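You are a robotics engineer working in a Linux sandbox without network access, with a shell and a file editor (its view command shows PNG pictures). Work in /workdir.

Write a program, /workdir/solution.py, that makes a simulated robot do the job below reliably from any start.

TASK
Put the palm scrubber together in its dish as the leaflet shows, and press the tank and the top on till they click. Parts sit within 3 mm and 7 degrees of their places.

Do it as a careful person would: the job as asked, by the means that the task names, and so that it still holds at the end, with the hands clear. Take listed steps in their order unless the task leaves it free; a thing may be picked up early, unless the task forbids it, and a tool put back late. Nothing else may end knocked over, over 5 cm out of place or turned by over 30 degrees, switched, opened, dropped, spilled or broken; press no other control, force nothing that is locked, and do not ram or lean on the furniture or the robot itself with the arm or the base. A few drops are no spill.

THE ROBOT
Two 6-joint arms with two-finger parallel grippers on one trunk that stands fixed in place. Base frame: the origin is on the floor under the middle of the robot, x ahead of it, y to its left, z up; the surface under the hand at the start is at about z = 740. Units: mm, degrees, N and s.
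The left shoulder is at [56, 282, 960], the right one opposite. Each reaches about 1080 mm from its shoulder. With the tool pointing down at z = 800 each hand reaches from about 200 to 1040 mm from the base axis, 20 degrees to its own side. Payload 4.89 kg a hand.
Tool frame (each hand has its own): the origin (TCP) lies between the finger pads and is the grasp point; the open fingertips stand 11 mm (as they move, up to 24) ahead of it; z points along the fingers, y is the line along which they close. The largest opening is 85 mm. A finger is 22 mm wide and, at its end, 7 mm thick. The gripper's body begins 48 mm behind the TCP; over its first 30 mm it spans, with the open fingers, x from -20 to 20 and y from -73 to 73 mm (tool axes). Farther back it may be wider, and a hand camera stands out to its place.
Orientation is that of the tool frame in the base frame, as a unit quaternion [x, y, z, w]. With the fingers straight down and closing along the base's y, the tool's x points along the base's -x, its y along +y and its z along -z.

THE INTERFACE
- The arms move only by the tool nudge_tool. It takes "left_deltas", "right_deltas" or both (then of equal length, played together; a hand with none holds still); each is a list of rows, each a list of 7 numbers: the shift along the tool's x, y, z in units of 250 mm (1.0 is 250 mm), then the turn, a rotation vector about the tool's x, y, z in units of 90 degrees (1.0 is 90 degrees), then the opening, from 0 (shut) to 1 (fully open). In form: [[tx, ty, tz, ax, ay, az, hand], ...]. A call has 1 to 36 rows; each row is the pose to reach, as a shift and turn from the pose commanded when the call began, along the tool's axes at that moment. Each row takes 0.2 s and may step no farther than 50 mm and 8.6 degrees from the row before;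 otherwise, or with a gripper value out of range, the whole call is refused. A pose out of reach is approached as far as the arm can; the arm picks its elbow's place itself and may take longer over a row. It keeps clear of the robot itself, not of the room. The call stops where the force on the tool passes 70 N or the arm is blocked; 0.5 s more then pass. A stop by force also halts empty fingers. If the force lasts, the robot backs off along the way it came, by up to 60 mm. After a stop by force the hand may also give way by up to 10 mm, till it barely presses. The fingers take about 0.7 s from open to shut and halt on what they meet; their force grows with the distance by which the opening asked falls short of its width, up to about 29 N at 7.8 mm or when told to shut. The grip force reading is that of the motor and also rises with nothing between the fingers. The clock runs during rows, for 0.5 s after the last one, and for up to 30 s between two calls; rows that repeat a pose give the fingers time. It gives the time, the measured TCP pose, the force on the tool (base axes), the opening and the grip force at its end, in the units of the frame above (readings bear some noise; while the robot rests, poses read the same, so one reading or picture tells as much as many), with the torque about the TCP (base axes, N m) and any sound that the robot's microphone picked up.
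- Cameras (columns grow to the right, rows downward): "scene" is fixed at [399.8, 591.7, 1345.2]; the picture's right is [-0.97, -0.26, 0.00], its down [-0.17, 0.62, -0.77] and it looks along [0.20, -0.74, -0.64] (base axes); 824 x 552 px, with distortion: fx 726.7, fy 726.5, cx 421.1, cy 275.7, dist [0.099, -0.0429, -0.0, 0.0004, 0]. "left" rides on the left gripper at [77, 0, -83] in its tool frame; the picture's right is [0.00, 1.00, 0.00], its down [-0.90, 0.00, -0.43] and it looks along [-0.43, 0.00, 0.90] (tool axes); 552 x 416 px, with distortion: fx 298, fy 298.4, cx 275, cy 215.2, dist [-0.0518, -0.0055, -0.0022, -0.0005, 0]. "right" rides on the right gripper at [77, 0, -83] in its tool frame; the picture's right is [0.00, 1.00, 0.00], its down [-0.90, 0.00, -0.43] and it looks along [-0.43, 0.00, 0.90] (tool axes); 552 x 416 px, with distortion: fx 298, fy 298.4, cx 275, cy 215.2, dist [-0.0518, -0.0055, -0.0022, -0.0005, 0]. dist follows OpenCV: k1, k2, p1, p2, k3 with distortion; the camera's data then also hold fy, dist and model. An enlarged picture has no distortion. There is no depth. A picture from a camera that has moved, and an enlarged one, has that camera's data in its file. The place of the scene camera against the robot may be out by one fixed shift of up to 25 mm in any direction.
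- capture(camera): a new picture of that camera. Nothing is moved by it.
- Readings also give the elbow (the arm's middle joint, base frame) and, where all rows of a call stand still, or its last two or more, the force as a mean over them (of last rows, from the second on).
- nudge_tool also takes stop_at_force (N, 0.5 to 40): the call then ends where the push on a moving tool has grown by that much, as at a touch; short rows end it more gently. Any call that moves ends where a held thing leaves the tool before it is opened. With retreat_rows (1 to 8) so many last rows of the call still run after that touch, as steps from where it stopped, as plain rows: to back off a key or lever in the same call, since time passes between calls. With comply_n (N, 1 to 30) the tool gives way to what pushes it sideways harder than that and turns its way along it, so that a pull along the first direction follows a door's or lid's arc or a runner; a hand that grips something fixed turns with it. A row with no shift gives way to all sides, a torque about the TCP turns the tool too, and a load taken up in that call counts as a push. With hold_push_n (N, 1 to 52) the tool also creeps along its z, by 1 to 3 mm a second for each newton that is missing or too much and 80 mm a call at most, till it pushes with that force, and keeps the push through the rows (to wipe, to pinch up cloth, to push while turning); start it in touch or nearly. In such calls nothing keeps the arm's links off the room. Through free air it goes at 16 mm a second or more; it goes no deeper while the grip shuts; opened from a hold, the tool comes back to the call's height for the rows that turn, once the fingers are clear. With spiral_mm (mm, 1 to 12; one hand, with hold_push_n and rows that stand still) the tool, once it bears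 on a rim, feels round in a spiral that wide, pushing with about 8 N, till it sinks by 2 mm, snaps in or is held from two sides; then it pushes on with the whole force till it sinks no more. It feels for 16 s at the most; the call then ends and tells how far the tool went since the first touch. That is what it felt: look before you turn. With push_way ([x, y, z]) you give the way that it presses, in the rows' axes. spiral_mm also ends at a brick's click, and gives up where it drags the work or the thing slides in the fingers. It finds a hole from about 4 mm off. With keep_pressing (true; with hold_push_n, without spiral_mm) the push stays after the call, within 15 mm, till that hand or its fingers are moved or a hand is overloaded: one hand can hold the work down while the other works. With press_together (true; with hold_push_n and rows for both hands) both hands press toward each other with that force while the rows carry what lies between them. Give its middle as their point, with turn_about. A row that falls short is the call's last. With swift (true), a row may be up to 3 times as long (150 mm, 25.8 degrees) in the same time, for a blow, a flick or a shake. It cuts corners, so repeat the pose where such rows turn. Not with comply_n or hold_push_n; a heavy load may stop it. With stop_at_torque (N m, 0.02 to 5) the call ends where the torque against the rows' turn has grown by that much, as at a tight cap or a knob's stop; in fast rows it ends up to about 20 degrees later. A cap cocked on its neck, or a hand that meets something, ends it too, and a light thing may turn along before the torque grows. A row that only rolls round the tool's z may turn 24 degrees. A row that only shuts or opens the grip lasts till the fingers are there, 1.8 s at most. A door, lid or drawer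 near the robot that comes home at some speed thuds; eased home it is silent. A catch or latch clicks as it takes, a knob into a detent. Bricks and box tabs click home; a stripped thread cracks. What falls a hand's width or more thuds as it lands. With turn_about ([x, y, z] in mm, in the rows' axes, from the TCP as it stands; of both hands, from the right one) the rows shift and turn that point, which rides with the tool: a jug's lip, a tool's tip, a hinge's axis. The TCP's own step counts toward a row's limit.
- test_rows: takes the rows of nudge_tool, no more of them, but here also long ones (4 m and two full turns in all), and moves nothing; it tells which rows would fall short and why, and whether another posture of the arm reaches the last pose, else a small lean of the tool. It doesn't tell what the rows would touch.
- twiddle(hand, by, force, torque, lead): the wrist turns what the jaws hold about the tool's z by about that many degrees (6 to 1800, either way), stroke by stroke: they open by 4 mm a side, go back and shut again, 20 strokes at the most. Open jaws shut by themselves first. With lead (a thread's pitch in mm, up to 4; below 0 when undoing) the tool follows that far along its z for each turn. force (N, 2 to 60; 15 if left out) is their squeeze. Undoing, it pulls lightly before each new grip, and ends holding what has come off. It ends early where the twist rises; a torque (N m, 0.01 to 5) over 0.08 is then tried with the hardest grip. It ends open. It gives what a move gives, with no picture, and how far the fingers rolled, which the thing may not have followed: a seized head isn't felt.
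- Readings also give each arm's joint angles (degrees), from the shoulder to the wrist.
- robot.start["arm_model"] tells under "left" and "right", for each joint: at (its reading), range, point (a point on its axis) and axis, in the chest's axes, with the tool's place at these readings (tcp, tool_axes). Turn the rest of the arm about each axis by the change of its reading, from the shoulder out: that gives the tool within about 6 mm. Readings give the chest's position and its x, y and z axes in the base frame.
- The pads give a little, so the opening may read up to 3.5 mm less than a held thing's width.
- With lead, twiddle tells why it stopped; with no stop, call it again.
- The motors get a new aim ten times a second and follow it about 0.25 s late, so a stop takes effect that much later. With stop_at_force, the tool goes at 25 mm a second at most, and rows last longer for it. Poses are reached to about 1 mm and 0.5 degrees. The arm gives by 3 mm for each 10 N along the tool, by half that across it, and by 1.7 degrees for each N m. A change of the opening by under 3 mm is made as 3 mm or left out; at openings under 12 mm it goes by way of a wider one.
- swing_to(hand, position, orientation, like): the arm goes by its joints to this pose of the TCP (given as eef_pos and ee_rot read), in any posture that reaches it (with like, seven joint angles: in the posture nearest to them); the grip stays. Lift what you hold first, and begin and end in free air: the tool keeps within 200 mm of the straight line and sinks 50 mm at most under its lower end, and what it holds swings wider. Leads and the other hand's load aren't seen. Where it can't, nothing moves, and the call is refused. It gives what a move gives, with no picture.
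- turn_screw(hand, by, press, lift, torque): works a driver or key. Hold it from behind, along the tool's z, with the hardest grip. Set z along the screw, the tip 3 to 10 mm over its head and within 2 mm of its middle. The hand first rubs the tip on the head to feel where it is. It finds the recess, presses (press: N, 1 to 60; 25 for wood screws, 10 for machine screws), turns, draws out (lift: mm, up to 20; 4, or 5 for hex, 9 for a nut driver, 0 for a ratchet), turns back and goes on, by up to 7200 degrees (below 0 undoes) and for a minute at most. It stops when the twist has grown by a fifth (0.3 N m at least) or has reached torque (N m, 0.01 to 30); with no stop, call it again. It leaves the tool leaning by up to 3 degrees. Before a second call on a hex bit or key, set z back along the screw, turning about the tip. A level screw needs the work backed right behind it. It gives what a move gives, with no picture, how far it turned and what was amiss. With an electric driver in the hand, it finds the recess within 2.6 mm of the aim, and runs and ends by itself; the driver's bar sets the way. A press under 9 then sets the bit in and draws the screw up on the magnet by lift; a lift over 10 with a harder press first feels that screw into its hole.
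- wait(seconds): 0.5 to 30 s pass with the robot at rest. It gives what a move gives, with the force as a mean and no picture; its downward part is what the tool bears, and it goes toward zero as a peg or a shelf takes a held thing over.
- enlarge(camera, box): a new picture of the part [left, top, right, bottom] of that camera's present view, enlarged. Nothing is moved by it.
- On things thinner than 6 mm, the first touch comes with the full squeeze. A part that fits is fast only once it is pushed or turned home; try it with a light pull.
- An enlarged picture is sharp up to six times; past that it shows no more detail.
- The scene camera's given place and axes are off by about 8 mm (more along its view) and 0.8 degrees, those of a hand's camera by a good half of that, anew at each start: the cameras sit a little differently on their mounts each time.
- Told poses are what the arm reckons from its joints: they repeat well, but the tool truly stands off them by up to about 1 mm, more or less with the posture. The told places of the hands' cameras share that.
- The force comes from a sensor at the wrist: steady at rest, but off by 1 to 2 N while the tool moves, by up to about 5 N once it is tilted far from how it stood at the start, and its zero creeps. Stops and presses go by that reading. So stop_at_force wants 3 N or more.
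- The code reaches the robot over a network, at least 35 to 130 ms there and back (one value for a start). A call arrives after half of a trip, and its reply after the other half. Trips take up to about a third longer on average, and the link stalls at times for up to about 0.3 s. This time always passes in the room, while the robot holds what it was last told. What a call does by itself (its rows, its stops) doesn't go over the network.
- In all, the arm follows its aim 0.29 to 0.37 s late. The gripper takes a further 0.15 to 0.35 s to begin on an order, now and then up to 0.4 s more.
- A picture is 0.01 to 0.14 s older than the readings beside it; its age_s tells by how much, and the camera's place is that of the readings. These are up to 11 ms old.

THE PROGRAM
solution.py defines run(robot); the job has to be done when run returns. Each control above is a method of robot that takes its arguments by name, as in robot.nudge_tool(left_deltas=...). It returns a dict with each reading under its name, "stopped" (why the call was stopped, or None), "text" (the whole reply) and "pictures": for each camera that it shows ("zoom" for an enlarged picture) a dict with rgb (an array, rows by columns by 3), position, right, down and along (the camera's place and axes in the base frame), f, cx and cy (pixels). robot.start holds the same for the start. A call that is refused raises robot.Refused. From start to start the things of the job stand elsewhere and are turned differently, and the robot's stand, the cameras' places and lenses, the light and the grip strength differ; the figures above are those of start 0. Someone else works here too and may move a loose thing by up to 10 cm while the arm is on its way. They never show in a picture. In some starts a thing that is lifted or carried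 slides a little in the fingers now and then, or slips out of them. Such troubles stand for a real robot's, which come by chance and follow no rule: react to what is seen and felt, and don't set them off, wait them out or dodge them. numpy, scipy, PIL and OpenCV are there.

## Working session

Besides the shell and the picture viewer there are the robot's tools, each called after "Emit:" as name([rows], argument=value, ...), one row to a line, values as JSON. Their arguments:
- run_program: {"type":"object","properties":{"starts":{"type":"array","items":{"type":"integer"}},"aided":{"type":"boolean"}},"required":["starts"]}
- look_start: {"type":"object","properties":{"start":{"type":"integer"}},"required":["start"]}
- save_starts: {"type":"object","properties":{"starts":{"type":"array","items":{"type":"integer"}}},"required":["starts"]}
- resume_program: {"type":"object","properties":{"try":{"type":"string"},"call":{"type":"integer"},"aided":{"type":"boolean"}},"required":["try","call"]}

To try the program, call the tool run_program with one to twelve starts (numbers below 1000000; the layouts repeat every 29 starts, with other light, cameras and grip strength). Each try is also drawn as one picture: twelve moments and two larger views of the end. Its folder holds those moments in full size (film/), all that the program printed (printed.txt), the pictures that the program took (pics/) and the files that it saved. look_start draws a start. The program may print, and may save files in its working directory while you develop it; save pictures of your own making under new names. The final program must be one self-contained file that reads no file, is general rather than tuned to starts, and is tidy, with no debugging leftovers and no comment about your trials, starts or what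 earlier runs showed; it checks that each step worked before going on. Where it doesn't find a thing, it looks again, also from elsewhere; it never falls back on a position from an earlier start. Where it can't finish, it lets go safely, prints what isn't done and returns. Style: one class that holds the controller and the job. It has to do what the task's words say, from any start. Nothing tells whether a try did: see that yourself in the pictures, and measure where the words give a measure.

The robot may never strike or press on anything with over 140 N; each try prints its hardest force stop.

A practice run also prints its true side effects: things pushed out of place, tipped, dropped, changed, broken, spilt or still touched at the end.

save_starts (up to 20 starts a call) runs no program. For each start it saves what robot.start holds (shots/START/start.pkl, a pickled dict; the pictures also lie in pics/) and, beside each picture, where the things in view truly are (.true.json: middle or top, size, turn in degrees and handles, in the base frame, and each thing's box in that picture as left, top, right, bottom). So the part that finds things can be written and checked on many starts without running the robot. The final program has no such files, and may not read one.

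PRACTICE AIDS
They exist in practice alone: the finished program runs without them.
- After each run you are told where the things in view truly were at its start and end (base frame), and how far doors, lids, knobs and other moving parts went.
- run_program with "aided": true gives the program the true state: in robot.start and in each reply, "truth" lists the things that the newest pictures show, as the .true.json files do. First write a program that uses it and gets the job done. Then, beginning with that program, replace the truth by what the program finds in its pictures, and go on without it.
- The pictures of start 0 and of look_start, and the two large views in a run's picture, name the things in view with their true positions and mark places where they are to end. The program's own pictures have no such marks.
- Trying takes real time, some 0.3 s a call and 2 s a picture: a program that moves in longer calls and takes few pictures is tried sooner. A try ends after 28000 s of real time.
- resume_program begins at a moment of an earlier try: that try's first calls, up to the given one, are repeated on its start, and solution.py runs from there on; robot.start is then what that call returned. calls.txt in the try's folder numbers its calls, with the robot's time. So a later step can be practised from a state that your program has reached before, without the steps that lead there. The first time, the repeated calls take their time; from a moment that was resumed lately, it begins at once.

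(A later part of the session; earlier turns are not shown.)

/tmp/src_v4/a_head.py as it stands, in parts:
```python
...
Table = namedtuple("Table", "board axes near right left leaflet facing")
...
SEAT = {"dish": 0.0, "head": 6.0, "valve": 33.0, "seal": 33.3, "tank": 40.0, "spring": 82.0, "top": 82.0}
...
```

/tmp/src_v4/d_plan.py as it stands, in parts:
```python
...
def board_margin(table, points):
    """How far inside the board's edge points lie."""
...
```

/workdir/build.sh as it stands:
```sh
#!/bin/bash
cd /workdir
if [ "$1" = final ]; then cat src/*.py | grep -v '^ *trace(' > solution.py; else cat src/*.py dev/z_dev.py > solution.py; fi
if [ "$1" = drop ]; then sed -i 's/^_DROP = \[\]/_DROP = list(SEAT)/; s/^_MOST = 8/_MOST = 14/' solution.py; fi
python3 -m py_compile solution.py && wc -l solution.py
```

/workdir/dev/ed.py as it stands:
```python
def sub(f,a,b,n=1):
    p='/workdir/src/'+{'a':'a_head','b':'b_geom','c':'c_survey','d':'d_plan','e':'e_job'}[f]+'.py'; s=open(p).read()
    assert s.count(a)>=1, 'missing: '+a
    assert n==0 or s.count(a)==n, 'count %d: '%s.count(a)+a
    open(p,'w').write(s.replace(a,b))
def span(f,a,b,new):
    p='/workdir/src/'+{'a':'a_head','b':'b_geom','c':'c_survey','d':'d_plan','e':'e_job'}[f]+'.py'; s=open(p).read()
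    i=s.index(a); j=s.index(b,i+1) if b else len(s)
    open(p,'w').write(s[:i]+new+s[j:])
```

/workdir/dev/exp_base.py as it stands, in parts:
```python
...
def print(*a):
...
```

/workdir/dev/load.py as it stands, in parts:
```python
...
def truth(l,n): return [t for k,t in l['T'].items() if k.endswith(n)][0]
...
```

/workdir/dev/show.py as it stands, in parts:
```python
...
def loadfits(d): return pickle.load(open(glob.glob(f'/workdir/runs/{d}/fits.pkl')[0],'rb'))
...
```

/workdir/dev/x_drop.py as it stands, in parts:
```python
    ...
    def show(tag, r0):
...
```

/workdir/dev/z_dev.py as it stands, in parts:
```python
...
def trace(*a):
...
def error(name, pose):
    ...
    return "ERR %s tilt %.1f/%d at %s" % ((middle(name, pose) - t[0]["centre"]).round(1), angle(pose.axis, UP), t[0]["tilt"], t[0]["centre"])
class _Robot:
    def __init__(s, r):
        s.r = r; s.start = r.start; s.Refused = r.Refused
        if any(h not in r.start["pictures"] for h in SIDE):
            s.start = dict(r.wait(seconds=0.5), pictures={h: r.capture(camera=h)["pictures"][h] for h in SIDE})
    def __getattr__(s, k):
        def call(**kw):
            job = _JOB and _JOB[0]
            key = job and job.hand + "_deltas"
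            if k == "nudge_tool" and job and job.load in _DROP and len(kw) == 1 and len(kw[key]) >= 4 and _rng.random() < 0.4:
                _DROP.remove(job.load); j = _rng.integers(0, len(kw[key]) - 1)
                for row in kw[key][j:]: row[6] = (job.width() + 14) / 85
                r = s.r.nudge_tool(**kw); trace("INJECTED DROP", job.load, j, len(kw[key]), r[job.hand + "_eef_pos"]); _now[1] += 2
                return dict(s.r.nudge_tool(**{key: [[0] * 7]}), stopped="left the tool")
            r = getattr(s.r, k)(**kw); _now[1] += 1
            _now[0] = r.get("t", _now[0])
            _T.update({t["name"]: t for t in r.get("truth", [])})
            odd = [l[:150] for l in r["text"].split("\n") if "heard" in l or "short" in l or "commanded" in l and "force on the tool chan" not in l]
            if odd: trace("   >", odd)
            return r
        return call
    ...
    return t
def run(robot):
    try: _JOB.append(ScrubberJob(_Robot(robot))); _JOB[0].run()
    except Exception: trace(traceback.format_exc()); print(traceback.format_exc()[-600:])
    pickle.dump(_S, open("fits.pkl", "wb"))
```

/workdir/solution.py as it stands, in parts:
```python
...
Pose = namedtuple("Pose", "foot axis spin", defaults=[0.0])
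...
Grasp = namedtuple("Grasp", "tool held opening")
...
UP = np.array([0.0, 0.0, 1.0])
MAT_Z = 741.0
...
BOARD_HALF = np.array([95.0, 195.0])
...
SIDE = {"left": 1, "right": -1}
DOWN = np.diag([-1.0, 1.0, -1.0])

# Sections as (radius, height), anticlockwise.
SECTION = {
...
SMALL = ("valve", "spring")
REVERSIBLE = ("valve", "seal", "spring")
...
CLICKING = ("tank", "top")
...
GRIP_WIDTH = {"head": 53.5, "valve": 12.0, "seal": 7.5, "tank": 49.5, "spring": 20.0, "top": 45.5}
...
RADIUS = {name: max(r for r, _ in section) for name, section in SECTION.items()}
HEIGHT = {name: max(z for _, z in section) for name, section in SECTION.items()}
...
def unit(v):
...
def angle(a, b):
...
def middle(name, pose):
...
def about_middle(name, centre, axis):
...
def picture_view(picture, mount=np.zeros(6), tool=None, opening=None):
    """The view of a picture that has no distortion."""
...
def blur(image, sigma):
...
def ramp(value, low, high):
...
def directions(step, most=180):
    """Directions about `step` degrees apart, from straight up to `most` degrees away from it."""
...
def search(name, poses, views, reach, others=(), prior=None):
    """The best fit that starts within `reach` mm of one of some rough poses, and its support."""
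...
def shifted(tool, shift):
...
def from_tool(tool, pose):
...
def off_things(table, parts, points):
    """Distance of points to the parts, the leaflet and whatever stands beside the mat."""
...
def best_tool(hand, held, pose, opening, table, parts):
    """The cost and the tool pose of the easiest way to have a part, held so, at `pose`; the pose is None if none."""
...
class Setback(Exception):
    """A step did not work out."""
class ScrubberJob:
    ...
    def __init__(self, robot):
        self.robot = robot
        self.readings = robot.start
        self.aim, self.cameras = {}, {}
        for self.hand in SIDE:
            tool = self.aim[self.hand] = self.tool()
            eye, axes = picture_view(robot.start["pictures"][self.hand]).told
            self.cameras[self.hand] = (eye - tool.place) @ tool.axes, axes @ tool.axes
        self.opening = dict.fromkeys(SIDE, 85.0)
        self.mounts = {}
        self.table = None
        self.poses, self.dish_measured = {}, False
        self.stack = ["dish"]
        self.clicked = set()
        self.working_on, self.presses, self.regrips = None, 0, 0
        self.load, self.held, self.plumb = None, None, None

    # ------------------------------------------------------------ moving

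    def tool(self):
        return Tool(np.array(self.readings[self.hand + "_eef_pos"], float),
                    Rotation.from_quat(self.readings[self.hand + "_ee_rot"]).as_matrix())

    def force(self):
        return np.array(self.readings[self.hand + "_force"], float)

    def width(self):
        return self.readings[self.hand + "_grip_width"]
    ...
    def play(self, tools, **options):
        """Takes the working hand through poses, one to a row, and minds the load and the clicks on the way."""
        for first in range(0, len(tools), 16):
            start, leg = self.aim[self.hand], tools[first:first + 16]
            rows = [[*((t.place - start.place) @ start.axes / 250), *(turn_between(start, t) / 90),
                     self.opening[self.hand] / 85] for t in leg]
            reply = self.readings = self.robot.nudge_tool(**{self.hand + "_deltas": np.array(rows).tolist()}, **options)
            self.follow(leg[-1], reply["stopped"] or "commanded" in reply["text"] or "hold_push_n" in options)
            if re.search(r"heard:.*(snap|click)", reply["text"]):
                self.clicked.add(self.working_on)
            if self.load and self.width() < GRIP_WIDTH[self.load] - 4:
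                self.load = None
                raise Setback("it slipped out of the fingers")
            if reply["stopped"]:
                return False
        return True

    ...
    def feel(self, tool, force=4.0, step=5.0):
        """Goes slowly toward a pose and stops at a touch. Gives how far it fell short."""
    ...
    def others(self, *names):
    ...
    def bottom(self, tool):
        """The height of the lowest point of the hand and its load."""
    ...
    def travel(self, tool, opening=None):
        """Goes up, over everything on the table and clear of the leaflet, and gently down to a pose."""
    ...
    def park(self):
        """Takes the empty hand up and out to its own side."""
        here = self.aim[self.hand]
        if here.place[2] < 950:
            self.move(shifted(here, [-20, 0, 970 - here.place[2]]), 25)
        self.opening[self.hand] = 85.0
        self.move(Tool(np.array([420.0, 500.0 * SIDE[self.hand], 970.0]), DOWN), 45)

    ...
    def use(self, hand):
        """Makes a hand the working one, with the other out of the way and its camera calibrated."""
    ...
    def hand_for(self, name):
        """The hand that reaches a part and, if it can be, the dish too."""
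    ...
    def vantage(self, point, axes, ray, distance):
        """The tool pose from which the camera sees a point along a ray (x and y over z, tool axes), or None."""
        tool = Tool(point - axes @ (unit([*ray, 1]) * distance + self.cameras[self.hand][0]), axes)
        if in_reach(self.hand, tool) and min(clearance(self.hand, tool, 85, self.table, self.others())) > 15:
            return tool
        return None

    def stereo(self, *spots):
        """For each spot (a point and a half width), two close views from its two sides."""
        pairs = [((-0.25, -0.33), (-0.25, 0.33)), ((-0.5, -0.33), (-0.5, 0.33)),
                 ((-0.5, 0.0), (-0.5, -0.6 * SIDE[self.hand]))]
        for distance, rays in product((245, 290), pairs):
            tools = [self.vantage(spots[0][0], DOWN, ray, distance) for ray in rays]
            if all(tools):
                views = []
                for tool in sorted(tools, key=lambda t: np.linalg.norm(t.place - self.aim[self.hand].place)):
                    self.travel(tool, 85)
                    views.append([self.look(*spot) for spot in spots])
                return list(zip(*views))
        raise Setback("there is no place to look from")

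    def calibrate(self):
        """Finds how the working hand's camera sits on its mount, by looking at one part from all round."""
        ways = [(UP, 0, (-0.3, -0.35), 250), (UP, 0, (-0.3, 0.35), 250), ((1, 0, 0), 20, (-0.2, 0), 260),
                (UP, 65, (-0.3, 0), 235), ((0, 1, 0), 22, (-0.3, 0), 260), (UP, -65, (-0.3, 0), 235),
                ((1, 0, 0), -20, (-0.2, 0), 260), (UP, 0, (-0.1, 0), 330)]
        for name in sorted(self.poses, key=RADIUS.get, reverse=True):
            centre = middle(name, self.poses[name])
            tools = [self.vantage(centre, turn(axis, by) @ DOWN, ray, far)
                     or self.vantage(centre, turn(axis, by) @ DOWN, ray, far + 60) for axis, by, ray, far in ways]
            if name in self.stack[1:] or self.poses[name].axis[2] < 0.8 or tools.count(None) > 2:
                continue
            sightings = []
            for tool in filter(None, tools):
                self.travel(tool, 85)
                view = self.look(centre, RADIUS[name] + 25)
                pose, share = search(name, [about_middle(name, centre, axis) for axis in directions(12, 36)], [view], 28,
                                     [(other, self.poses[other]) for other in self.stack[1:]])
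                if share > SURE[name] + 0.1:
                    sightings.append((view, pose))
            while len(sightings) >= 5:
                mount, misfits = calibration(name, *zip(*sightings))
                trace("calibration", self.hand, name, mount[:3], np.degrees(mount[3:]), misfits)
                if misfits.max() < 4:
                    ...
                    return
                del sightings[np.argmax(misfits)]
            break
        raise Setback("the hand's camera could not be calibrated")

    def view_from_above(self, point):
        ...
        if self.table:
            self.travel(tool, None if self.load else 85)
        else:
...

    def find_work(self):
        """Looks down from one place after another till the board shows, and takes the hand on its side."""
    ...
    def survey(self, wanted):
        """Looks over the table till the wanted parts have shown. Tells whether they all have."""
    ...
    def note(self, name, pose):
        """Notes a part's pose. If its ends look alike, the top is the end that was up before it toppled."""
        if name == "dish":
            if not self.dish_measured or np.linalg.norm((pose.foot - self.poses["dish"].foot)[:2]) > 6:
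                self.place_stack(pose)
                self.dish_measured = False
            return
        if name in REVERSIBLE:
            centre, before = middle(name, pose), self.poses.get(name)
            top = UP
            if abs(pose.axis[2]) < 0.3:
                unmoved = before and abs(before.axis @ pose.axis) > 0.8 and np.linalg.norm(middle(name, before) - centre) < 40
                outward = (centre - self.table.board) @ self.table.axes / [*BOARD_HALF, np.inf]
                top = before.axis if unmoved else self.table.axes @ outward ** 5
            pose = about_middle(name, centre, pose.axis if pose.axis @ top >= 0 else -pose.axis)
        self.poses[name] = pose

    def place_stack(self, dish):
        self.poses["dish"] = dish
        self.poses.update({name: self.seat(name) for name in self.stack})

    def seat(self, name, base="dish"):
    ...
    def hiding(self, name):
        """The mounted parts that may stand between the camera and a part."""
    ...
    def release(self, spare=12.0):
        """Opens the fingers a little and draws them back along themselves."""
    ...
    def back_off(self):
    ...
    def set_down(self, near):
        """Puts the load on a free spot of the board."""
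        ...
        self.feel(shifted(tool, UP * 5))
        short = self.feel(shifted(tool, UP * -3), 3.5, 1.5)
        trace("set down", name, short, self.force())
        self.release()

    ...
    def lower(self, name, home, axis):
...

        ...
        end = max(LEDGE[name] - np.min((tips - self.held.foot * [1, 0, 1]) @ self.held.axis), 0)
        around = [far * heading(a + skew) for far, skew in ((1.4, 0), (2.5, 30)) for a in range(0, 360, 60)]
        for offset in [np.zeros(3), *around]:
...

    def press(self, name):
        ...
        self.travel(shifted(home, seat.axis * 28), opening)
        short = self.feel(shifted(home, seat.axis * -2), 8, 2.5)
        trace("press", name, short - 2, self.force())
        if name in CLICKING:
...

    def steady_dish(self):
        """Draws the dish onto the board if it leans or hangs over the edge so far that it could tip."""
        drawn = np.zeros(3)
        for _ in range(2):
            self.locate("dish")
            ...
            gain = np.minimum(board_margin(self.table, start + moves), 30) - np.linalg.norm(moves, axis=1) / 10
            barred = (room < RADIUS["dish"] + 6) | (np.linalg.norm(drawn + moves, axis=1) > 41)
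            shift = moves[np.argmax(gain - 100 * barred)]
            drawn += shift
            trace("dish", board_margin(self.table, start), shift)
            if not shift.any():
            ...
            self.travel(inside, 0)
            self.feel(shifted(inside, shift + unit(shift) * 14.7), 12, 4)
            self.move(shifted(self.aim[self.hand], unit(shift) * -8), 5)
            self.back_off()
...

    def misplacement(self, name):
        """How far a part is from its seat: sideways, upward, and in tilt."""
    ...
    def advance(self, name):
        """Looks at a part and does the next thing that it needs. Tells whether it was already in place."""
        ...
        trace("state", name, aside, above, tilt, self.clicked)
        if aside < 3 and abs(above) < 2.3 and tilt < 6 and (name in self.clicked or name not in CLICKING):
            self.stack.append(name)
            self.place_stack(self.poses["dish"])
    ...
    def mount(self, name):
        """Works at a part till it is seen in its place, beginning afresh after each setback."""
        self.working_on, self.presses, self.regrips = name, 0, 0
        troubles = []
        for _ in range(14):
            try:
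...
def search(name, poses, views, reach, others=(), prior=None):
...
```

Emit:
resume_program(try="033_start111", call=78, aided=true)

```text
start 111: the program ran to its end; ended at 488 s after 266 calls; force stops 0; side effects: none; picture: runs/038_start111/film.png
truly, at the start (base frame, mm): scrubber dish middle [691.0, -110.0, 764.0], turned 25.0 degrees; bristle head middle [794.0, 61.0, 773.0], turned -130.0 degrees; soap valve middle [809.0, -107.0, 764.0], turned -30.0 degrees; tank seal middle [700.0, 90.0, 756.0], turned -147.0 degrees; pump spring middle [779.0, -256.0, 763.0], turned 45.0 degrees; soap tank middle [845.0, -42.0, 779.0], turned 119.0 degrees; pump top middle [641.0, -212.0, 764.0], turned 148.0 degrees; striped glass cloth middle [647.0, 255.0, 750.0], its own corners [[751.0, 356.0, 745.0], [590.0, 382.0, 741.0], [554.0, 141.0, 741.0], [742.0, 142.0, 743.0]], 55% lying open; tray divider middle [725.0, -317.0, 766.0], turned 0.0 degrees; small grey board middle [761.0, -79.0, 747.0], turned -95.0 degrees; checked tea towel middle [857.0, 252.0, 754.0], its own corners [[904.0, 288.0, 748.0], [801.0, 364.0, 726.0], [754.0, 135.0, 748.0], [967.0, 158.0, 741.0]], 37% lying open; cloth tray middle [755.0, -480.0, 760.0], turned -90.0 degrees
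truly, at the end (base frame, mm): scrubber dish middle [692.0, -110.0, 764.0], turned 24.0 degrees; bristle head middle [692.0, -109.0, 779.0], turned 140.0 degrees; soap valve middle [692.0, -109.0, 797.0], turned -40.0 degrees; tank seal middle [692.0, -109.0, 789.0], turned -161.0 degrees; pump spring middle [692.0, -109.0, 845.0], turned 30.0 degrees; soap tank middle [692.0, -109.0, 819.0], turned 117.0 degrees; pump top middle [692.0, -109.0, 850.0], turned 152.0 degrees; lemon curd jar middle [635.0, -710.0, 766.0], turned -90.0 degrees; striped glass cloth middle [647.0, 255.0, 750.0], its own corners [[751.0, 356.0, 745.0], [590.0, 382.0, 741.0], [554.0, 141.0, 741.0], [742.0, 142.0, 743.0]], 55% lying open; cloth tray middle [755.0, -480.0, 760.0], turned -90.0 degrees; tray divider middle [725.0, -317.0, 766.0], turned 0.0 degrees; plum jam jar middle [625.0, -805.0, 766.0], turned -90.0 degrees; shortbread box middle [755.0, -710.0, 756.0], turned 3.0 degrees
The scrubber is put together; the tank and the top have clicked.
```

Emit:
resume_program(try="033_start102", call=59, aided=true)

```text
start 102: the program ran to its end; ended at 501 s after 282 calls; force stops 0; side effects: none; picture: runs/039_start102/film.png
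truly, at the start (base frame, mm): scrubber dish middle [642.0, 25.0, 764.0], turned -170.0 degrees; bristle head middle [763.0, 224.0, 768.0], turned 43.0 degrees; soap valve middle [556.0, -121.0, 764.0], turned -115.0 degrees; tank seal middle [549.0, 216.0, 756.0], turned -1.0 degrees; pump spring middle [521.0, 84.0, 751.0], turned -89.0 degrees; soap tank middle [758.0, 64.0, 774.0], turned 31.0 degrees; pump top middle [535.0, 26.0, 764.0], turned -165.0 degrees; striped glass cloth middle [547.0, 405.0, 750.0], its own corners [[651.0, 506.0, 745.0], [490.0, 532.0, 741.0], [454.0, 291.0, 741.0], [641.0, 292.0, 743.0]], 55% lying open; cloth tray middle [655.0, -330.0, 760.0], turned -90.0 degrees; small grey board middle [645.0, 70.0, 747.0], turned -90.0 degrees; tray divider middle [625.0, -167.0, 766.0], turned 0.0 degrees; checked tea towel middle [757.0, 402.0, 754.0], its own corners [[804.0, 438.0, 748.0], [701.0, 514.0, 726.0], [654.0, 285.0, 748.0], [867.0, 308.0, 741.0]], 37% lying open; shortbread box middle [655.0, -560.0, 756.0], turned 3.0 degrees; lemon curd jar middle [535.0, -560.0, 766.0], turned -90.0 degrees; fudge box middle [640.0, -650.0, 755.0], turned -4.0 degrees
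truly, at the end (base frame, mm): scrubber dish middle [642.0, 25.0, 764.0], turned -170.0 degrees; bristle head middle [643.0, 24.0, 779.0], turned -115.0 degrees; tank seal middle [643.0, 24.0, 789.0], turned -18.0 degrees; soap tank middle [643.0, 24.0, 819.0], turned 3.0 degrees; pump top middle [643.0, 24.0, 850.0], turned -173.0 degrees; lemon curd jar middle [535.0, -560.0, 766.0], turned -90.0 degrees; striped glass cloth middle [547.0, 405.0, 750.0], its own corners [[651.0, 506.0, 745.0], [490.0, 532.0, 741.0], [454.0, 291.0, 741.0], [641.0, 292.0, 743.0]], 55% lying open; plum jam jar middle [525.0, -655.0, 766.0], turned -90.0 degrees; shortbread box middle [655.0, -560.0, 756.0], turned 3.0 degrees; fudge box middle [640.0, -650.0, 755.0], turned -4.0 degrees; cloth tray middle [655.0, -330.0, 760.0], turned -90.0 degrees; brown carton left bottom flap middle [550.0, -805.0, 748.0], turned to 0.0 degrees (shut 90.0, open 0.0); checked tea towel middle [757.0, 402.0, 754.0], its own corners [[804.0, 438.0, 748.0], [701.0, 514.0, 726.0], [654.0, 285.0, 748.0], [867.0, 308.0, 741.0]], 37% lying open; brown carton front bottom flap middle [546.0, -830.0, 742.0], turned to 0.0 degrees (shut 90.0, open 0.0); brown carton left wall middle [625.0, -805.0, 748.0], turned to 2.0 degrees (shut 90.0, open 0.0); tray divider middle [625.0, -167.0, 766.0], turned 0.0 degrees
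truly, parts that move: brown carton left bottom flap turns from 90 (shut) to 0 (open) degrees: 0 at the start, 0 to 0 on the way, 0 at the end; brown carton front bottom flap turns from 90 (shut) to 0 (open) degrees: 0 at the start, 0 to 0 on the way, 0 at the end; brown carton left wall turns from 90 (shut) to 0 (open) degrees: 2 at the start, 2 to 2 on the way, 2 at the end
The scrubber is put together; the tank and the top have clicked.
```

```bash
cd /workdir && for r in 038_start111 039_start102; do grep -vE "find|table|calib" runs/$r/out.txt | grep -E "head|SETB" | cut -c1-200 | head -36; echo; done
```

```text
  186 c48 s55 inspect head 0.85 ERR [ 1.3 -0.2  0. ] tilt 180.0/180 at [791.0, -171.0, 773.0]
  186 c48 s55 state head 117.15 -6.41 180.00 set()
  186 c48 s55 grasp head lay right ([15.56  0.   -0.99] [-0.71  0.    0.71] 0.00) 67.50 roll 47.56 [-0.35  0.61 -0.71] (8.51 25.49)
  192 c51 s56 still there head -0.12 [-0.01 -0.   -0.  ]
  192 c51 s56 SETBACK head it has moved
  199 c56 s57 inspect head 0.24 ERR [97.5 38.9  9.7] tilt 115.3/180 at [714.0, -221.0, 773.0]
  217 c67 s80 inspect head 0.83 ERR [ 1.7 -0.7  0. ] tilt 180.0/180 at [714.0, -221.0, 773.0]
  217 c67 s80 state head 113.52 -6.41 180.00 set()
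  217 c67 s80 grasp head lay right ([15.56  0.   -0.99] [-0.71  0.    0.71] 0.00) 67.50 roll 20.77 [-0.61  0.35 -0.71] (8.51 12.09)
  222 c70 s81 still there head 0.80 [ 0.07 -0.46  0.21]
  225 c72 s82 still there head 0.64 [ 0.13 -0.35  0.16]
  227 c73 s82 grip head 52.80 [ 0.1   0.27 -0.19] [ 1.4  0.6 -1.3]
  227 c73 s82 carry head 17 17 [21.9  25.53 29.31]
  233 c77 s85 load head choice 0 (0.44 [1.32 0.46 1.32] 0.16) (0.45 [1.38 0.47 1.24] 0.18) (0.44 [1.3  0.46 1.31] 0.16) ERR [ 0.8 -1.   0.1] tilt 90.0/90 at [784.0, -170.0, 796.0]
  236 c79 s85 set down head 4.47 [3.2 0.8 3.8]
  246 c86 s86 inspect head 0.89 ERR [ 0.5 -0.5  0.1] tilt 86.9/87 at [785.0, -169.0, 780.0]
  246 c86 s86 state head 110.41 0.68 86.87 set()
  246 c86 s86 grasp head stand right ([16.85  0.   28.24] [-0.77  0.   -0.64] 0.00) 67.50 roll 86.30 [-0.05  0.6  -0.8 ] (15.73 29.73)
  252 c89 s87 still there head 0.81 [ 0.08 -0.33  0.3 ]
  254 c91 s88 still there head 0.83 [ 0.   -0.14  0.6 ]
  256 c92 s88 grip head 53.20 [-0.18 -0.09 -0.56] [-0.1 -0.8  1.6]
  256 c92 s88 carry head 16 16 [30.15 30.03 30.15]
  262 c96 s91 load head choice 1 (0.74 [0.67 1.12 0.42] 0.78) (0.83 [0.37 0.58 1.4 ] 1.32) (0.81 [0.61 0.55 1.42] 2.10) ERR [ 0.6 -0.8 -0.2] tilt 1.2/0 at [785.0, -171.0, 790.0]
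  266 c98 s91 set down head 3.34 [2.1 0.7 4.5]
  276 c105 s92 inspect head 0.95 ERR [ 1.3 -0.5  0. ] tilt 0.0/0 at [783.0, -171.0, 773.0]
  276 c105 s92 state head 110.53 -6.41 0.00 set()
  276 c105 s92 grasp head mount right ([ 0.    0.   39.53] [ 0.  0. -1.] 0.00) 67.50 roll -6.06 [ 0.  0. -1.] (22.55 28.72)
  281 c108 s93 still there head 0.92 [-0.09 -0.04  0.69]
  283 c110 s94 still there head 0.83 [-0.35 -0.29  0.72]
  285 c111 s94 grip head 53.20 [-0.23  0.52 -0.37] [ 0.1 -0.4  0.2]
  285 c111 s94 carry head 1 6 [30.86 19.44  7.15]
  290 c117 s98 load head choice 1 (0.76 [-0.14 -0.54 -0.02] 1.14) (0.88 [ 0.28 -0.67 -1.  ] 0.04) (0.88 [ 0.31 -0.67 -1.05] 0.04) ERR [ 0.8 -0.4  0.9] tilt 0.1/0 at [737.0, -99.0, 829.0]
  296 c120 s98 lower head offset [0. 0. 0.] at [0.02 0.02 0.45] short 0.45
  302 c126 s101 inspect head 0.95 ERR [ 0.4 -0.4 -0.2] tilt 0.1/0 at [692.0, -110.0, 779.0]
  302 c126 s101 state head 0.29 -0.38 0.11 set()
  320 c140 s105 socket head 0.95 [ 0.21 -0.04  0.  ] 0.01 ERR [ 0.4 -0.6  0.2] tilt 0.0/0 at [692.0, -110.0, 779.0]

  174 c49 s51 inspect head 0.89 ERR [ 0.3  1.2 -0.1] tilt 126.4/127 at [794.0, 147.0, 767.0]
  174 c49 s51 state head 195.11 -12.91 126.42 set()
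  174 c49 s51 grasp head lay left ([15.56  0.   -0.99] [-0.71  0.    0.71] 0.00) 67.50 roll -18.04 [ 0.16 -0.18 -0.97] (12.32 20.99)
  178 c52 s52 still there head 0.82 [0.16 0.26 0.46]
  181 c54 s53 still there head 0.58 [ 0.43 -0.03 -0.09]
  183 c55 s53 grip head 53.20 [-0.26 -0.47 -0.4 ] [ 1.  -0.8  3.9]
  183 c55 s53 carry head 24 24 [11.39 15.76 20.13]
  191 c59 s56 load head choice 0 (0.36 [-0.54 -0.47  0.18] 0.10) (0.38 [-0.83 -0.41  0.07] 0.94) (0.36 [-1.15 -0.48  0.21] 1.47) ERR [-1.1  0.5  0.8] tilt 90.2/90 at [674.0, 162.0, 797.0]
  195 c61 s56 set down head 3.75 [-1.8  0.6 -0.5]
  206 c69 s57 inspect head 0.91 ERR [-0.3  1.   1.2] tilt 86.9/87 at [675.0, 163.0, 780.0]
  206 c69 s57 state head 141.75 1.35 86.85 set()
  206 c69 s57 grasp head stand left ([-16.85   0.    28.24] [ 0.77  0.   -0.64] 0.00) 67.50 roll -44.29 [ 0.51  0.32 -0.8 ] (18.09 40.85)
  211 c72 s58 still there head 0.92 [0.28 0.   0.33]
  214 c74 s59 still there head 0.85 [0.46 0.   0.24]
  216 c75 s59 grip head 53.60 [ 0.51 -0.22  0.22] [-0.4  1.   1.3]
  216 c75 s59 carry head 16 16 [49.83 54.63 59.26]
  222 c79 s62 load head choice 0 (0.89 [ 0.41  0.63 -0.16] 0.29) (0.90 [0.24 0.63 0.18] 0.40) (0.90 [0.24 0.63 0.19] 0.44) ERR [-0.2  0.7 -0.1] tilt 0.4/0 at [673.0, 176.0, 791.0]
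  225 c81 s62 set down head 3.83 [-1.3  0.1  0. ]
  233 c88 s63 inspect head 0.97 ERR [-0.3  0.6  0. ] tilt 0.0/0 at [674.0, 176.0, 773.0]
  233 c88 s63 state head 153.80 -6.85 0.00 set()
  233 c88 s63 grasp head mount left ([ 0.    0.   39.53] [ 0.  0. -1.] 0.00) 67.50 roll 4.99 [ 0.  0. -1.] (22.55 60.64)
  237 c91 s64 still there head 0.01 [-0.   -0.   -0.01]
  237 c91 s64 SETBACK head it has moved
  242 c96 s65 inspect head 0.01 ERR [77.9 51.8 -2.3] tilt 10.2/0 at [595.0, 125.0, 773.0]
  260 c107 s85 inspect head 0.96 ERR [0.3 1.1 0. ] tilt 0.0/0 at [595.0, 125.0, 773.0]
  260 c107 s85 state head 110.46 -6.85 0.00 set()
  260 c107 s85 grasp head mount left ([ 0.    0.   39.53] [ 0.  0. -1.] 0.00) 67.50 roll -1.19 [ 0.  0. -1.] (22.55 28.93)
  264 c110 s86 still there head 0.93 [-0.24 -0.19  1.14]
  266 c112 s87 still there head 0.93 [-0.26  0.06  1.26]
  268 c113 s87 grip head 53.20 [-0.3   0.48 -0.27] [-0.2  0.5  0.3]
  268 c113 s87 carry head 1 9 [32.77 16.41  0.37]
  274 c119 s91 load head choice 1 (0.73 [ 0.1   0.3  -0.01] 0.42) (0.93 [ 0.51  0.3  -1.13] 0.27) (0.94 [ 0.58  0.31 -1.18] 0.45) ERR [-0.2  0.9  1.3] tilt 0.2/0 at [683.0, 2.0, 830.0]
  279 c122 s91 lower head offset [0. 0. 0.] at [ 0.11 -0.05  0.04] short 0.04
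  285 c128 s94 inspect head 0.93 ERR [0.3 1.2 0.6] tilt 1.0/0 at [642.0, 25.0, 779.0]
  285 c128 s94 state head 0.28 -0.20 0.98 set()
  305 c142 s98 socket head 0.95 [ 0.52 -0.35 -0.03] 0.01 ERR [0.5 0.9 0.7] tilt 0.0/0 at [642.0, 25.0, 779.0]
```

View /workdir/runs/033_start114/film.png

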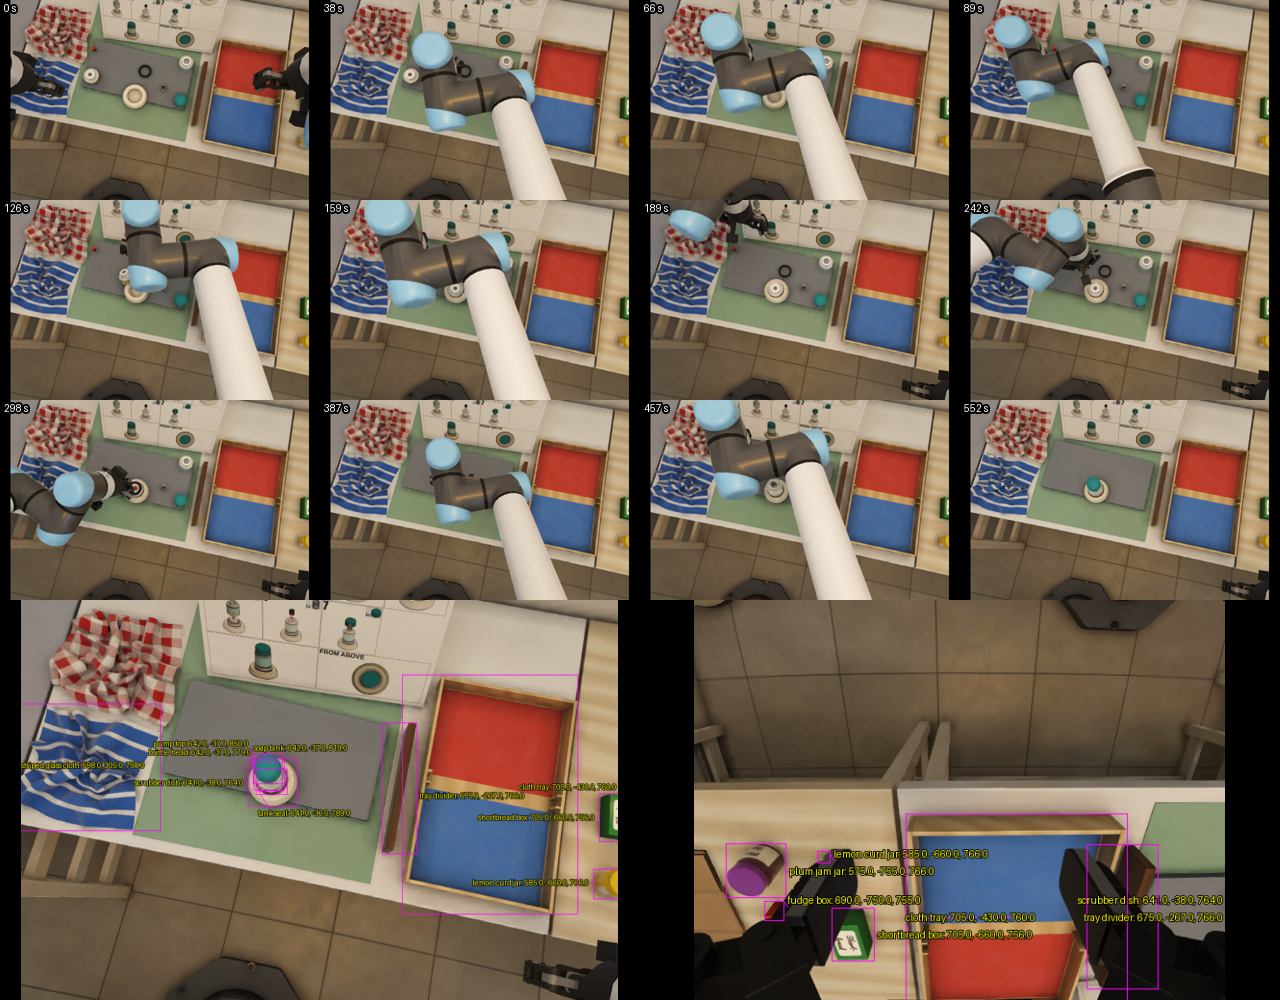

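```bash
cd /workdir && grep -H " dish -\?[0-9]" runs/*/out.txt | grep -v "inspect\|socket" | cut -c1-110
```

```text
runs/017_start0/out.txt:   86 c45 s64 dish 7.62 [24.  0.  0.]
runs/017_start6/out.txt:   78 c45 s57 dish -6.47 [34.77  9.32  0.  ]
runs/018_start33/out.txt:   90 c45 s62 dish 11.39 [20.  0.  0.]
runs/023_start40/out.txt:   62 c43 s50 dish 14.40 [-15.45   4.14   0.  ]
runs/023_start41/out.txt:   70 c44 s54 dish 2.03 [28.  0.  0.]
runs/023_start51/out.txt:   64 c43 s51 dish 11.04 [20.  0.  0.]
runs/030_start55/out.txt:   65 c43 s52 dish 11.07 [20.  0.  0.]
runs/031_start114/out.txt:   70 c43 s49 dish 9.04 [24.  0.  0.]
runs/031_start115/out.txt:   78 c44 s50 dish 13.02 [20.  0.  0.]
runs/033_start114/out.txt:   68 c43 s44 dish 7.66 [24.  0.  0.]
runs/033_start115/out.txt:   80 c44 s50 dish 13.71 [16.  0.  0.]
```

```bash
cd /workdir && cat > dev/t19.py <<'E'
import sys; A=sys.argv[1:]; sys.argv=['x']
__name__='x'; exec(open('/workdir/dev/show.py').read())
import os
for f in sorted(glob.glob('/workdir/runs/%s/fits.pkl'%A[0])):
    r=f.split('/')[-2]
    try: F=loadfits(r)
    except Exception as e: print(r,e); continue
    tabs=[S for S in F if S['name']=='table' and S['result']]
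    if not tabs or len(tabs[-1]['result'])!=7: continue
    t=Table(*tabs[-1]['result']); last={}; out=[]
    for i,S in enumerate(F):
        for n in SEAT:
            T=[x for k,x in S['T'].items() if k.endswith(n)]
            if not T: continue
            c=np.array(T[0]['centre'])
            if n in last:
                c0,y0,t0=last[n]
                if 15<np.linalg.norm(c-c0)<110 and abs(T[0]['yaw']-y0)<3 and c[2]<790 and c0[2]<790 and abs(c[2]-c0[2])<14 and np.linalg.norm(c[:2]-truth(S,'dish')['centre'][:2])>10*(n!='dish')-1:
                    out.append('%s@%d d%.0f z%.0f>%.0f t%d>%d m%.0f>%.0f'%(n,i,np.linalg.norm(c-c0),c0[2],c[2],t0,T[0]['tilt'],board_margin(t,c0),board_margin(t,c)))
            last[n]=c,T[0]['yaw'],T[0]['tilt']
    if out: print(r,' | '.join(out))
E
python3 dev/t19.py '0[123]*'
```

```text
017_start0 dish@65 d23 z764>764 t0>0 m6>29
017_start6 seal@101 d46 z756>756 t0>0 m80>57
018_start30 seal@84 d49 z756>756 t0>0 m24>61
018_start33 dish@63 d19 z764>764 t0>0 m11>30
021_start43 spring@52 d75 z763>763 t0>0 m48>36
022_start46 head@60 d75 z773>773 t0>0 m64>51
023_start41 dish@55 d26 z764>764 t0>0 m3>29 | head@66 d48 z773>773 t0>0 m94>48
023_start49 head@50 d60 z773>773 t0>0 m18>68
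023_start51 dish@52 d18 z764>764 t0>0 m11>29
030_start55 dish@53 d18 z764>764 t0>0 m11>29
031_start101 head@51 d97 z773>773 t0>0 m37>44
031_start111 tank@112 d98 z779>779 t0>0 m15>93
031_start114 dish@50 d21 z764>764 t0>0 m10>31 | spring@144 d46 z763>763 t0>0 m65>61
031_start115 dish@51 d18 z764>764 t0>0 m13>31
032_start100 tank@132 d45 z779>779 t0>0 m30>53
033_start101 spring@141 d92 z763>763 t0>0 m33>94
033_start103 valve@62 d49 z764>764 t0>0 m12>22
033_start114 dish@45 d21 z764>764 t0>0 m8>29
033_start115 head@56 d15 z773>773 t0>0 m55>68 | seal@80 d15 z756>756 t0>0 m70>85 | tank@93 d64 z779>779 t0>0 m22>70
036_start111 head@56 d92 z773>773 t180>180 m57>50
038_start111 head@56 d92 z773>773 t180>180 m58>50
039_start102 head@64 d94 z773>773 t0>0 m65>46
```

```bash
cd /workdir && python3 - <<'E'
exec(open('dev/ed.py').read())
sub('e','''    def force(self):
        return np.array(self.readings[self.hand + "_force"], float)

''','')
sub('e','''        short = self.feel(shifted(tool, UP * -3), 3.5, 1.5)
        trace("set down", name, short, self.force())''','''        self.feel(shifted(tool, UP * -3), 3.5, 1.5)
        trace("set down", name, self.tool().place - tool.place, self.force())''')
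sub('e','''        short = self.feel(shifted(home, seat.axis * -2), 8, 2.5)
        trace("press", name, short - 2, self.force())''','''        self.feel(shifted(home, seat.axis * -2), 8, 2.5)
        trace("press", name, self.tool().place - home.place, self.force())''')
span('e','''        self.robot = robot
''','''    # ------------------------------------------------------------ moving''','''        self.robot = robot
        self.troubles = Setback, robot.Refused, np.linalg.LinAlgError, cv2.error
        self.readings = robot.start
        # For each hand: its commanded pose and opening, its camera in the tool frame, and that camera's mounting error.
        self.aim, self.opening, self.cameras, self.mounts = {}, {}, {}, {}
        for hand in SIDE:
            self.hand = hand
            tool = self.tool()
            eye, axes = picture_view(robot.start["pictures"][hand]).told
            self.aim[hand], self.opening[hand] = tool, WIDE_OPEN
            self.cameras[hand] = (eye - tool.place) @ tool.axes, axes @ tool.axes
        # What is known of the work: where the parts are, which are mounted, and which have clicked.
        self.table, self.poses, self.stack, self.clicked = None, {}, ["dish"], set()
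        self.dish_measured, self.dish_drawn = False, np.zeros(3)
        self.working_on, self.presses, self.regrips = None, 0, 0
        # The part in the fingers; in the tool frame, its pose and the way that was up when it was taken.
        self.load, self.held, self.plumb = None, None, None

''')
sub('e','''        for self.hand in SIDE:
            self.park()
''','''        for hand in SIDE:
            self.hand = hand
            self.park()
''')
sub('a','''DOWN = np.diag([-1.0, 1.0, -1.0])
''','''DOWN = np.diag([-1.0, 1.0, -1.0])
WIDE_OPEN = 85.0
''')
sub('e','self.opening[self.hand] / 85]','self.opening[self.hand] / WIDE_OPEN]')
sub('e','self.opening[self.hand] = 85.0','self.opening[self.hand] = WIDE_OPEN')
sub('e','tool, 85, self.table','tool, WIDE_OPEN, self.table')
sub('e','self.travel(tool, 85)','self.travel(tool, WIDE_OPEN)',2)
sub('e','None if self.load else 85)','None if self.load else WIDE_OPEN)')
sub('e','''            if name in self.stack[1:] or self.poses[name].axis[2] < 0.8 or tools.count(None) > 2:''','''            if name in (*self.stack[1:], *SMALL) or self.poses[name].axis[2] < 0.8 or tools.count(None) > 2:''')
sub('e','''                del sightings[np.argmax(misfits)]
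            break
''','''                del sightings[np.argmax(misfits)]
''')
sub('e','''        drawn = np.zeros(3)
''','')
sub('e','np.linalg.norm(drawn + moves','np.linalg.norm(self.dish_drawn + moves')
sub('e','''            drawn += shift
''','')
sub('e','''            self.feel(shifted(inside, shift + unit(shift) * 14.7), 12, 4)
''','''            self.dish_drawn += shift
            self.feel(shifted(inside, shift + unit(shift) * 14.7), 12, 4)
''')
sub('e','''        if name == "dish":
            self.steady_dish()
            return True
''','''        if name == "dish":
            self.prepare()
            return True
''')
sub('e','''    def misplacement(self, name):''','''    def prepare(self):
        """Finds the dish and the parts, and sees to it that the dish stands firmly."""
        if not self.survey(["dish"]):
            raise Setback("it is not to be seen")
        self.use(self.hand_for("dish"))
        self.survey(SEAT)
        self.steady_dish()

    def misplacement(self, name):''')
sub('e','''        if aside < 3 and abs(above) < 2.3 and tilt < 6 and (name in self.clicked or name not in CLICKING):
''','''        pressed_home = name not in CLICKING or name in self.clicked or self.presses == 2
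        if aside < 3 and abs(above) < 2.3 and tilt < 6 and pressed_home:
''')
span('e','''        troubles = []
        for _ in range(14):''','''def run(robot):''','''        setbacks = []
        for _ in range(14):
            try:
                if setbacks:
                    self.back_off()
                if self.load:
                    self.set_down(self.tool().place)
                if self.advance(name):
                    return
                setbacks = []
            except self.troubles as trouble:
                setbacks.append(str(trouble))
                trace("SETBACK", name, trouble)
                if setbacks.count(setbacks[-1]) == 4:
                    break
        raise Setback(f"{name}: {setbacks[-1] if setbacks else 'it does not sit right'}")

    def clear_hands(self):
        """Sets down what is still held, on a free spot or else where it is, and takes the hand away."""
        with suppress(*self.troubles):
            if self.load:
                self.set_down(self.tool().place)
        with suppress(*self.troubles):
            if self.load:
                self.feel(shifted(self.tool(), UP * (MAT_Z - self.bottom(self.tool()))))
                self.release()
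        with suppress(*self.troubles):
            self.park()

    def run(self):
        try:
            self.find_work()
            for name in SEAT:
                self.mount(name)
            print("The scrubber is put together.")
        except self.troubles as trouble:
            print(f"Not done ({trouble}). Still to be mounted:", ", ".join(n for n in SEAT if n not in self.stack))
        for name in CLICKING:
            if name in self.stack and name not in self.clicked:
                print(f"The {name} was pressed home, but no click was heard.")
        self.clear_hands()


''')
p='dev/z_dev.py'; s=open(p).read()
s=s.replace("class _Robot:","ScrubberJob.force = lambda self: np.array(self.readings[self.hand + '_force'], float)\nclass _Robot:")
open(p,'w').write(s)
E
./build.sh final; awk 'length>120{print FILENAME": "FNR": "$0}' solution.py; python3 -m pyflakes solution.py 2>&1 | head
```

```text
1446 solution.py
solution.py: 43:     "tank": [(0, 37), (17.6, 37), (17.6, 1.5), (19.1, 0), (24.2, 0), (25, 0.8), (25, 37.5), (25, 40.7), (24.2, 41.5), (17, 41.5), (17, 51.2),
solution.py: 46:     "top": [(0, 21), (17.6, 21), (17.6, 0), (22.2, 0), (23, 0.8), (23, 20.5), (21.5, 23.8), (17.5, 26.8), (10, 29.1), (0, 30)],
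solution.py: 550:     bristles = ramp(over_blue - over_red, 0.25, 0.4) * ramp(over_red, -0.4, -0.25) * ramp(blur(grain, 2 * scale), 0.3, 0.5)
solution.py: 552:             "tank": pale - cream + teal * ramp(over_red, 0.7, 0.5), "valve": ramp(over_red, -0.5, -0.9), "spring": grain}
solution.py: 684:     """Balls (x, y, z, radius in the tool frame) for the fingers, the gripper's body, the camera and its line of sight."""
solution.py: 798:             found.append((cost + penalty + angle(held.axis, -UP) / 4 * (purpose == "mount"), Grasp(tool, held, opening)))
solution.py: 910:             room = np.minimum(off_things(self.table, things, centres) - np.hypot(RADIUS[self.load], HEIGHT[self.load] / 2),
solution.py: 1025:                 pose, share = search(name, [about_middle(name, centre, axis) for axis in directions(12, 36)], [view], 28,
solution.py: 1105:                 unmoved = before and abs(before.axis @ pose.axis) > 0.8 and np.linalg.norm(middle(name, before) - centre) < 40
solution.py: 1155:             natural = self.seat(name) if on_dish else about_middle(name, middle(name, pose), unit(pose.axis * [1, 1, 0]))
solution.py: 1156:             natural, met = search(name, [natural], views, 14, self.hiding(name), (natural, np.eye(3), [9] * 3, [0.02, 0.02, 9]))
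solution.py: 1204:         pose, share = search(socket, [expected], [view], 8, self.hiding(socket) + [(name, from_tool(self.tool(), self.held))],
solution.py: 1230:         self.load, self.held = name, Pose(held.foot * [1, 0, 1] + grasp.held.foot * [0, 1, 0], unit(held.axis * [1, 0, 1]))
solution.py: 1280:         _, tool = best_tool(self.hand, self.held, self.seat(name), GRIP_WIDTH[name] + 12, self.table, self.others(*self.stack))
solution.py: 1314:             self.feel(shifted(home, offset + axis * (end if name in SMALL else end - 2)), 4 if name == "seal" else 6, 2.5)
solution.py: 1346:             room = np.min([off_things(self.table, self.others("dish"), start + moves * t + UP * 5) for t in (0.5, 1)], 0)
python3.13: No module named pyflakes
```

```bash
cd /workdir && python3 - <<'E'
exec(open('dev/ed.py').read())
sub('a','''    "tank": [(0, 37), (17.6, 37), (17.6, 1.5), (19.1, 0), (24.2, 0), (25, 0.8), (25, 37.5), (25, 40.7), (24.2, 41.5), (17, 41.5), (17, 51.2),
             (16.2, 52), (11.6, 52), (10.8, 51.2), (10.8, 42), (0, 42)],''','''    "tank": [(0, 37), (17.6, 37), (17.6, 1.5), (19.1, 0), (24.2, 0), (25, 0.8), (25, 37.5), (25, 40.7), (24.2, 41.5),
             (17, 41.5), (17, 51.2), (16.2, 52), (11.6, 52), (10.8, 51.2), (10.8, 42), (0, 42)],''')
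sub('a','''(17.5, 26.8), (10, 29.1), (0, 30)],''','''(17.5, 26.8),
            (10, 29.1), (0, 30)],''')
sub('c','''    bristles = ramp(over_blue - over_red, 0.25, 0.4) * ramp(over_red, -0.4, -0.25) * ramp(blur(grain, 2 * scale), 0.3, 0.5)
''','''    tan = ramp(over_blue - over_red, 0.25, 0.4) * ramp(over_red, -0.4, -0.25)
    bristles = tan * ramp(blur(grain, 2 * scale), 0.3, 0.5)
''')
sub('c','''"valve": ramp(over_red, -0.5, -0.9), "spring": grain}''','''"valve": ramp(over_red, -0.5, -0.9),
            "spring": grain}''')
sub('d','''"""Balls (x, y, z, radius in the tool frame) for the fingers, the gripper's body, the camera and its line of sight."""''','''"""Balls (x, y, z, radius; tool frame) for the fingers, the gripper's body, the camera and its line of sight."""''')
sub('d','''            found.append((cost + penalty + angle(held.axis, -UP) / 4 * (purpose == "mount"), Grasp(tool, held, opening)))''','''            slant = angle(held.axis, -UP) if purpose == "mount" else 0
            found.append((cost + penalty + slant / 4, Grasp(tool, held, opening)))''')
sub('e','''            room = np.minimum(off_things(self.table, things, centres) - np.hypot(RADIUS[self.load], HEIGHT[self.load] / 2),
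''','''            size = np.hypot(RADIUS[self.load], HEIGHT[self.load] / 2)
            room = np.minimum(off_things(self.table, things, centres) - size,
''')
sub('e','''            sightings = []
''','''            guesses, sightings = [about_middle(name, centre, axis) for axis in directions(12, 36)], []
''')
sub('e','''                pose, share = search(name, [about_middle(name, centre, axis) for axis in directions(12, 36)], [view], 28,
                                     [(other, self.poses[other]) for other in self.stack[1:]])
''','''                pose, share = search(name, guesses, [view], 28, self.hiding("dish"))
''')
span('e','''        if name in REVERSIBLE:
            centre, before''','''    def place_stack''','''        if name in REVERSIBLE:
            centre, before = middle(name, pose), self.poses.get(name)
            if abs(pose.axis[2]) > 0.3:
                top = UP
            elif before and abs(before.axis @ pose.axis) > 0.8 and np.linalg.norm(middle(name, before) - centre) < 40:
                top = before.axis
            else:
                top = self.table.axes @ ((centre - self.table.board) @ self.table.axes / [*BOARD_HALF, np.inf]) ** 5
            pose = about_middle(name, centre, pose.axis if pose.axis @ top >= 0 else -pose.axis)
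        self.poses[name] = pose

''')
sub('e','''        """Notes a part's pose. If its ends look alike, the top is the end that was up before it toppled."""''','''        """Notes a part's pose. If its ends look alike and it has toppled, its top points away from the board."""''')
sub('e','''            natural = self.seat(name) if on_dish else about_middle(name, middle(name, pose), unit(pose.axis * [1, 1, 0]))
            natural, met = search(name, [natural], views, 14, self.hiding(name), (natural, np.eye(3), [9] * 3, [0.02, 0.02, 9]))
''','''            lying = about_middle(name, middle(name, pose), unit(pose.axis * [1, 1, 0]))
            natural = self.seat(name) if on_dish else lying
            natural, met = search(name, [natural], views, 14, self.hiding(name),
                                  (natural, np.eye(3), [9] * 3, [0.02, 0.02, 9]))
''')
sub('e','''        pose, share = search(socket, [expected], [view], 8, self.hiding(socket) + [(name, from_tool(self.tool(), self.held))],
                             (expected, np.eye(3), [3, 3, 0.15], [0.1, 0.1, 1]))
''','''        hiding = self.hiding(socket) + [(name, from_tool(self.tool(), self.held))]
        pose, share = search(socket, [expected], [view], 8, hiding, (expected, np.eye(3), [3, 3, 0.15], [0.1, 0.1, 1]))
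''')
sub('e','''        self.load, self.held = name, Pose(held.foot * [1, 0, 1] + grasp.held.foot * [0, 1, 0], unit(held.axis * [1, 0, 1]))
        self.plumb = UP @ grasp.tool.axes
''','''        self.held = Pose(held.foot * [1, 0, 1] + grasp.held.foot * [0, 1, 0], unit(held.axis * [1, 0, 1]))
        self.load, self.plumb = name, UP @ grasp.tool.axes
''')
sub('e','''        _, tool = best_tool(self.hand, self.held, self.seat(name), GRIP_WIDTH[name] + 12, self.table, self.others(*self.stack))
''','''        things = self.others(*self.stack)
        _, tool = best_tool(self.hand, self.held, self.seat(name), GRIP_WIDTH[name] + 12, self.table, things)
''')
sub('e','''        around = [far''','''        aim, force = end if name in SMALL else end - 2, 4 if name == "seal" else 6
        around = [far''')
sub('e','''            self.feel(shifted(home, offset + axis * (end if name in SMALL else end - 2)), 4 if name == "seal" else 6, 2.5)''','''            self.feel(shifted(home, offset + axis * aim), force, 2.5)''')
E
./build.sh final; awk 'length>120{print FILENAME": "FNR": "$0}' solution.py; cat > dev/lint.py <<'E'
import ast,re,builtins
s=open('/workdir/solution.py').read(); t=ast.parse(s)
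names=[n.name for n in ast.walk(t) if isinstance(n,(ast.FunctionDef,ast.ClassDef))]
names+=[x.id for n in t.body if isinstance(n,ast.Assign) for x in ast.walk(n.targets[0]) if isinstance(x,ast.Name)]
names+=[a.asname or a.name for n in t.body if isinstance(n,(ast.Import,ast.ImportFrom)) for a in n.names]
for n in names:
    if len(re.findall(r'\b%s\b'%n,s))<2: print('unused',n)
for f in ast.walk(t):
    if isinstance(f,ast.FunctionDef):
        st={x.id for x in ast.walk(f) if isinstance(x,ast.Name) and isinstance(x.ctx,ast.Store)}|{a.arg for a in ast.walk(f) if isinstance(a,ast.arg)}
        ld={x.id for x in ast.walk(f) if isinstance(x,ast.Name) and isinstance(x.ctx,ast.Load)}
        if st-ld-{'_','self'}: print(f.name,'unused',st-ld-{'_','self'})
        if f.col_offset<=4 and (f in t.body or 'self' in st) and ld-st-set(names)-set(dir(builtins)): print(f.name,'undefined',ld-st-set(names)-set(dir(builtins)))
attrs=set(re.findall(r'self\.(\w+)',s))
for a in attrs:
    if a not in names and len(re.findall(r'self\.%s\b'%a,s))<2: print('attr',a)
E
python3 dev/lint.py; ./build.sh
```

```text
1455 solution.py
solution.py: 1355:             room = np.min([off_things(self.table, self.others("dish"), start + moves * t + UP * 5) for t in (0.5, 1)], 0)
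unused __init__
mount undefined {'trouble'}
run undefined {'trouble'}
1534 solution.py
```

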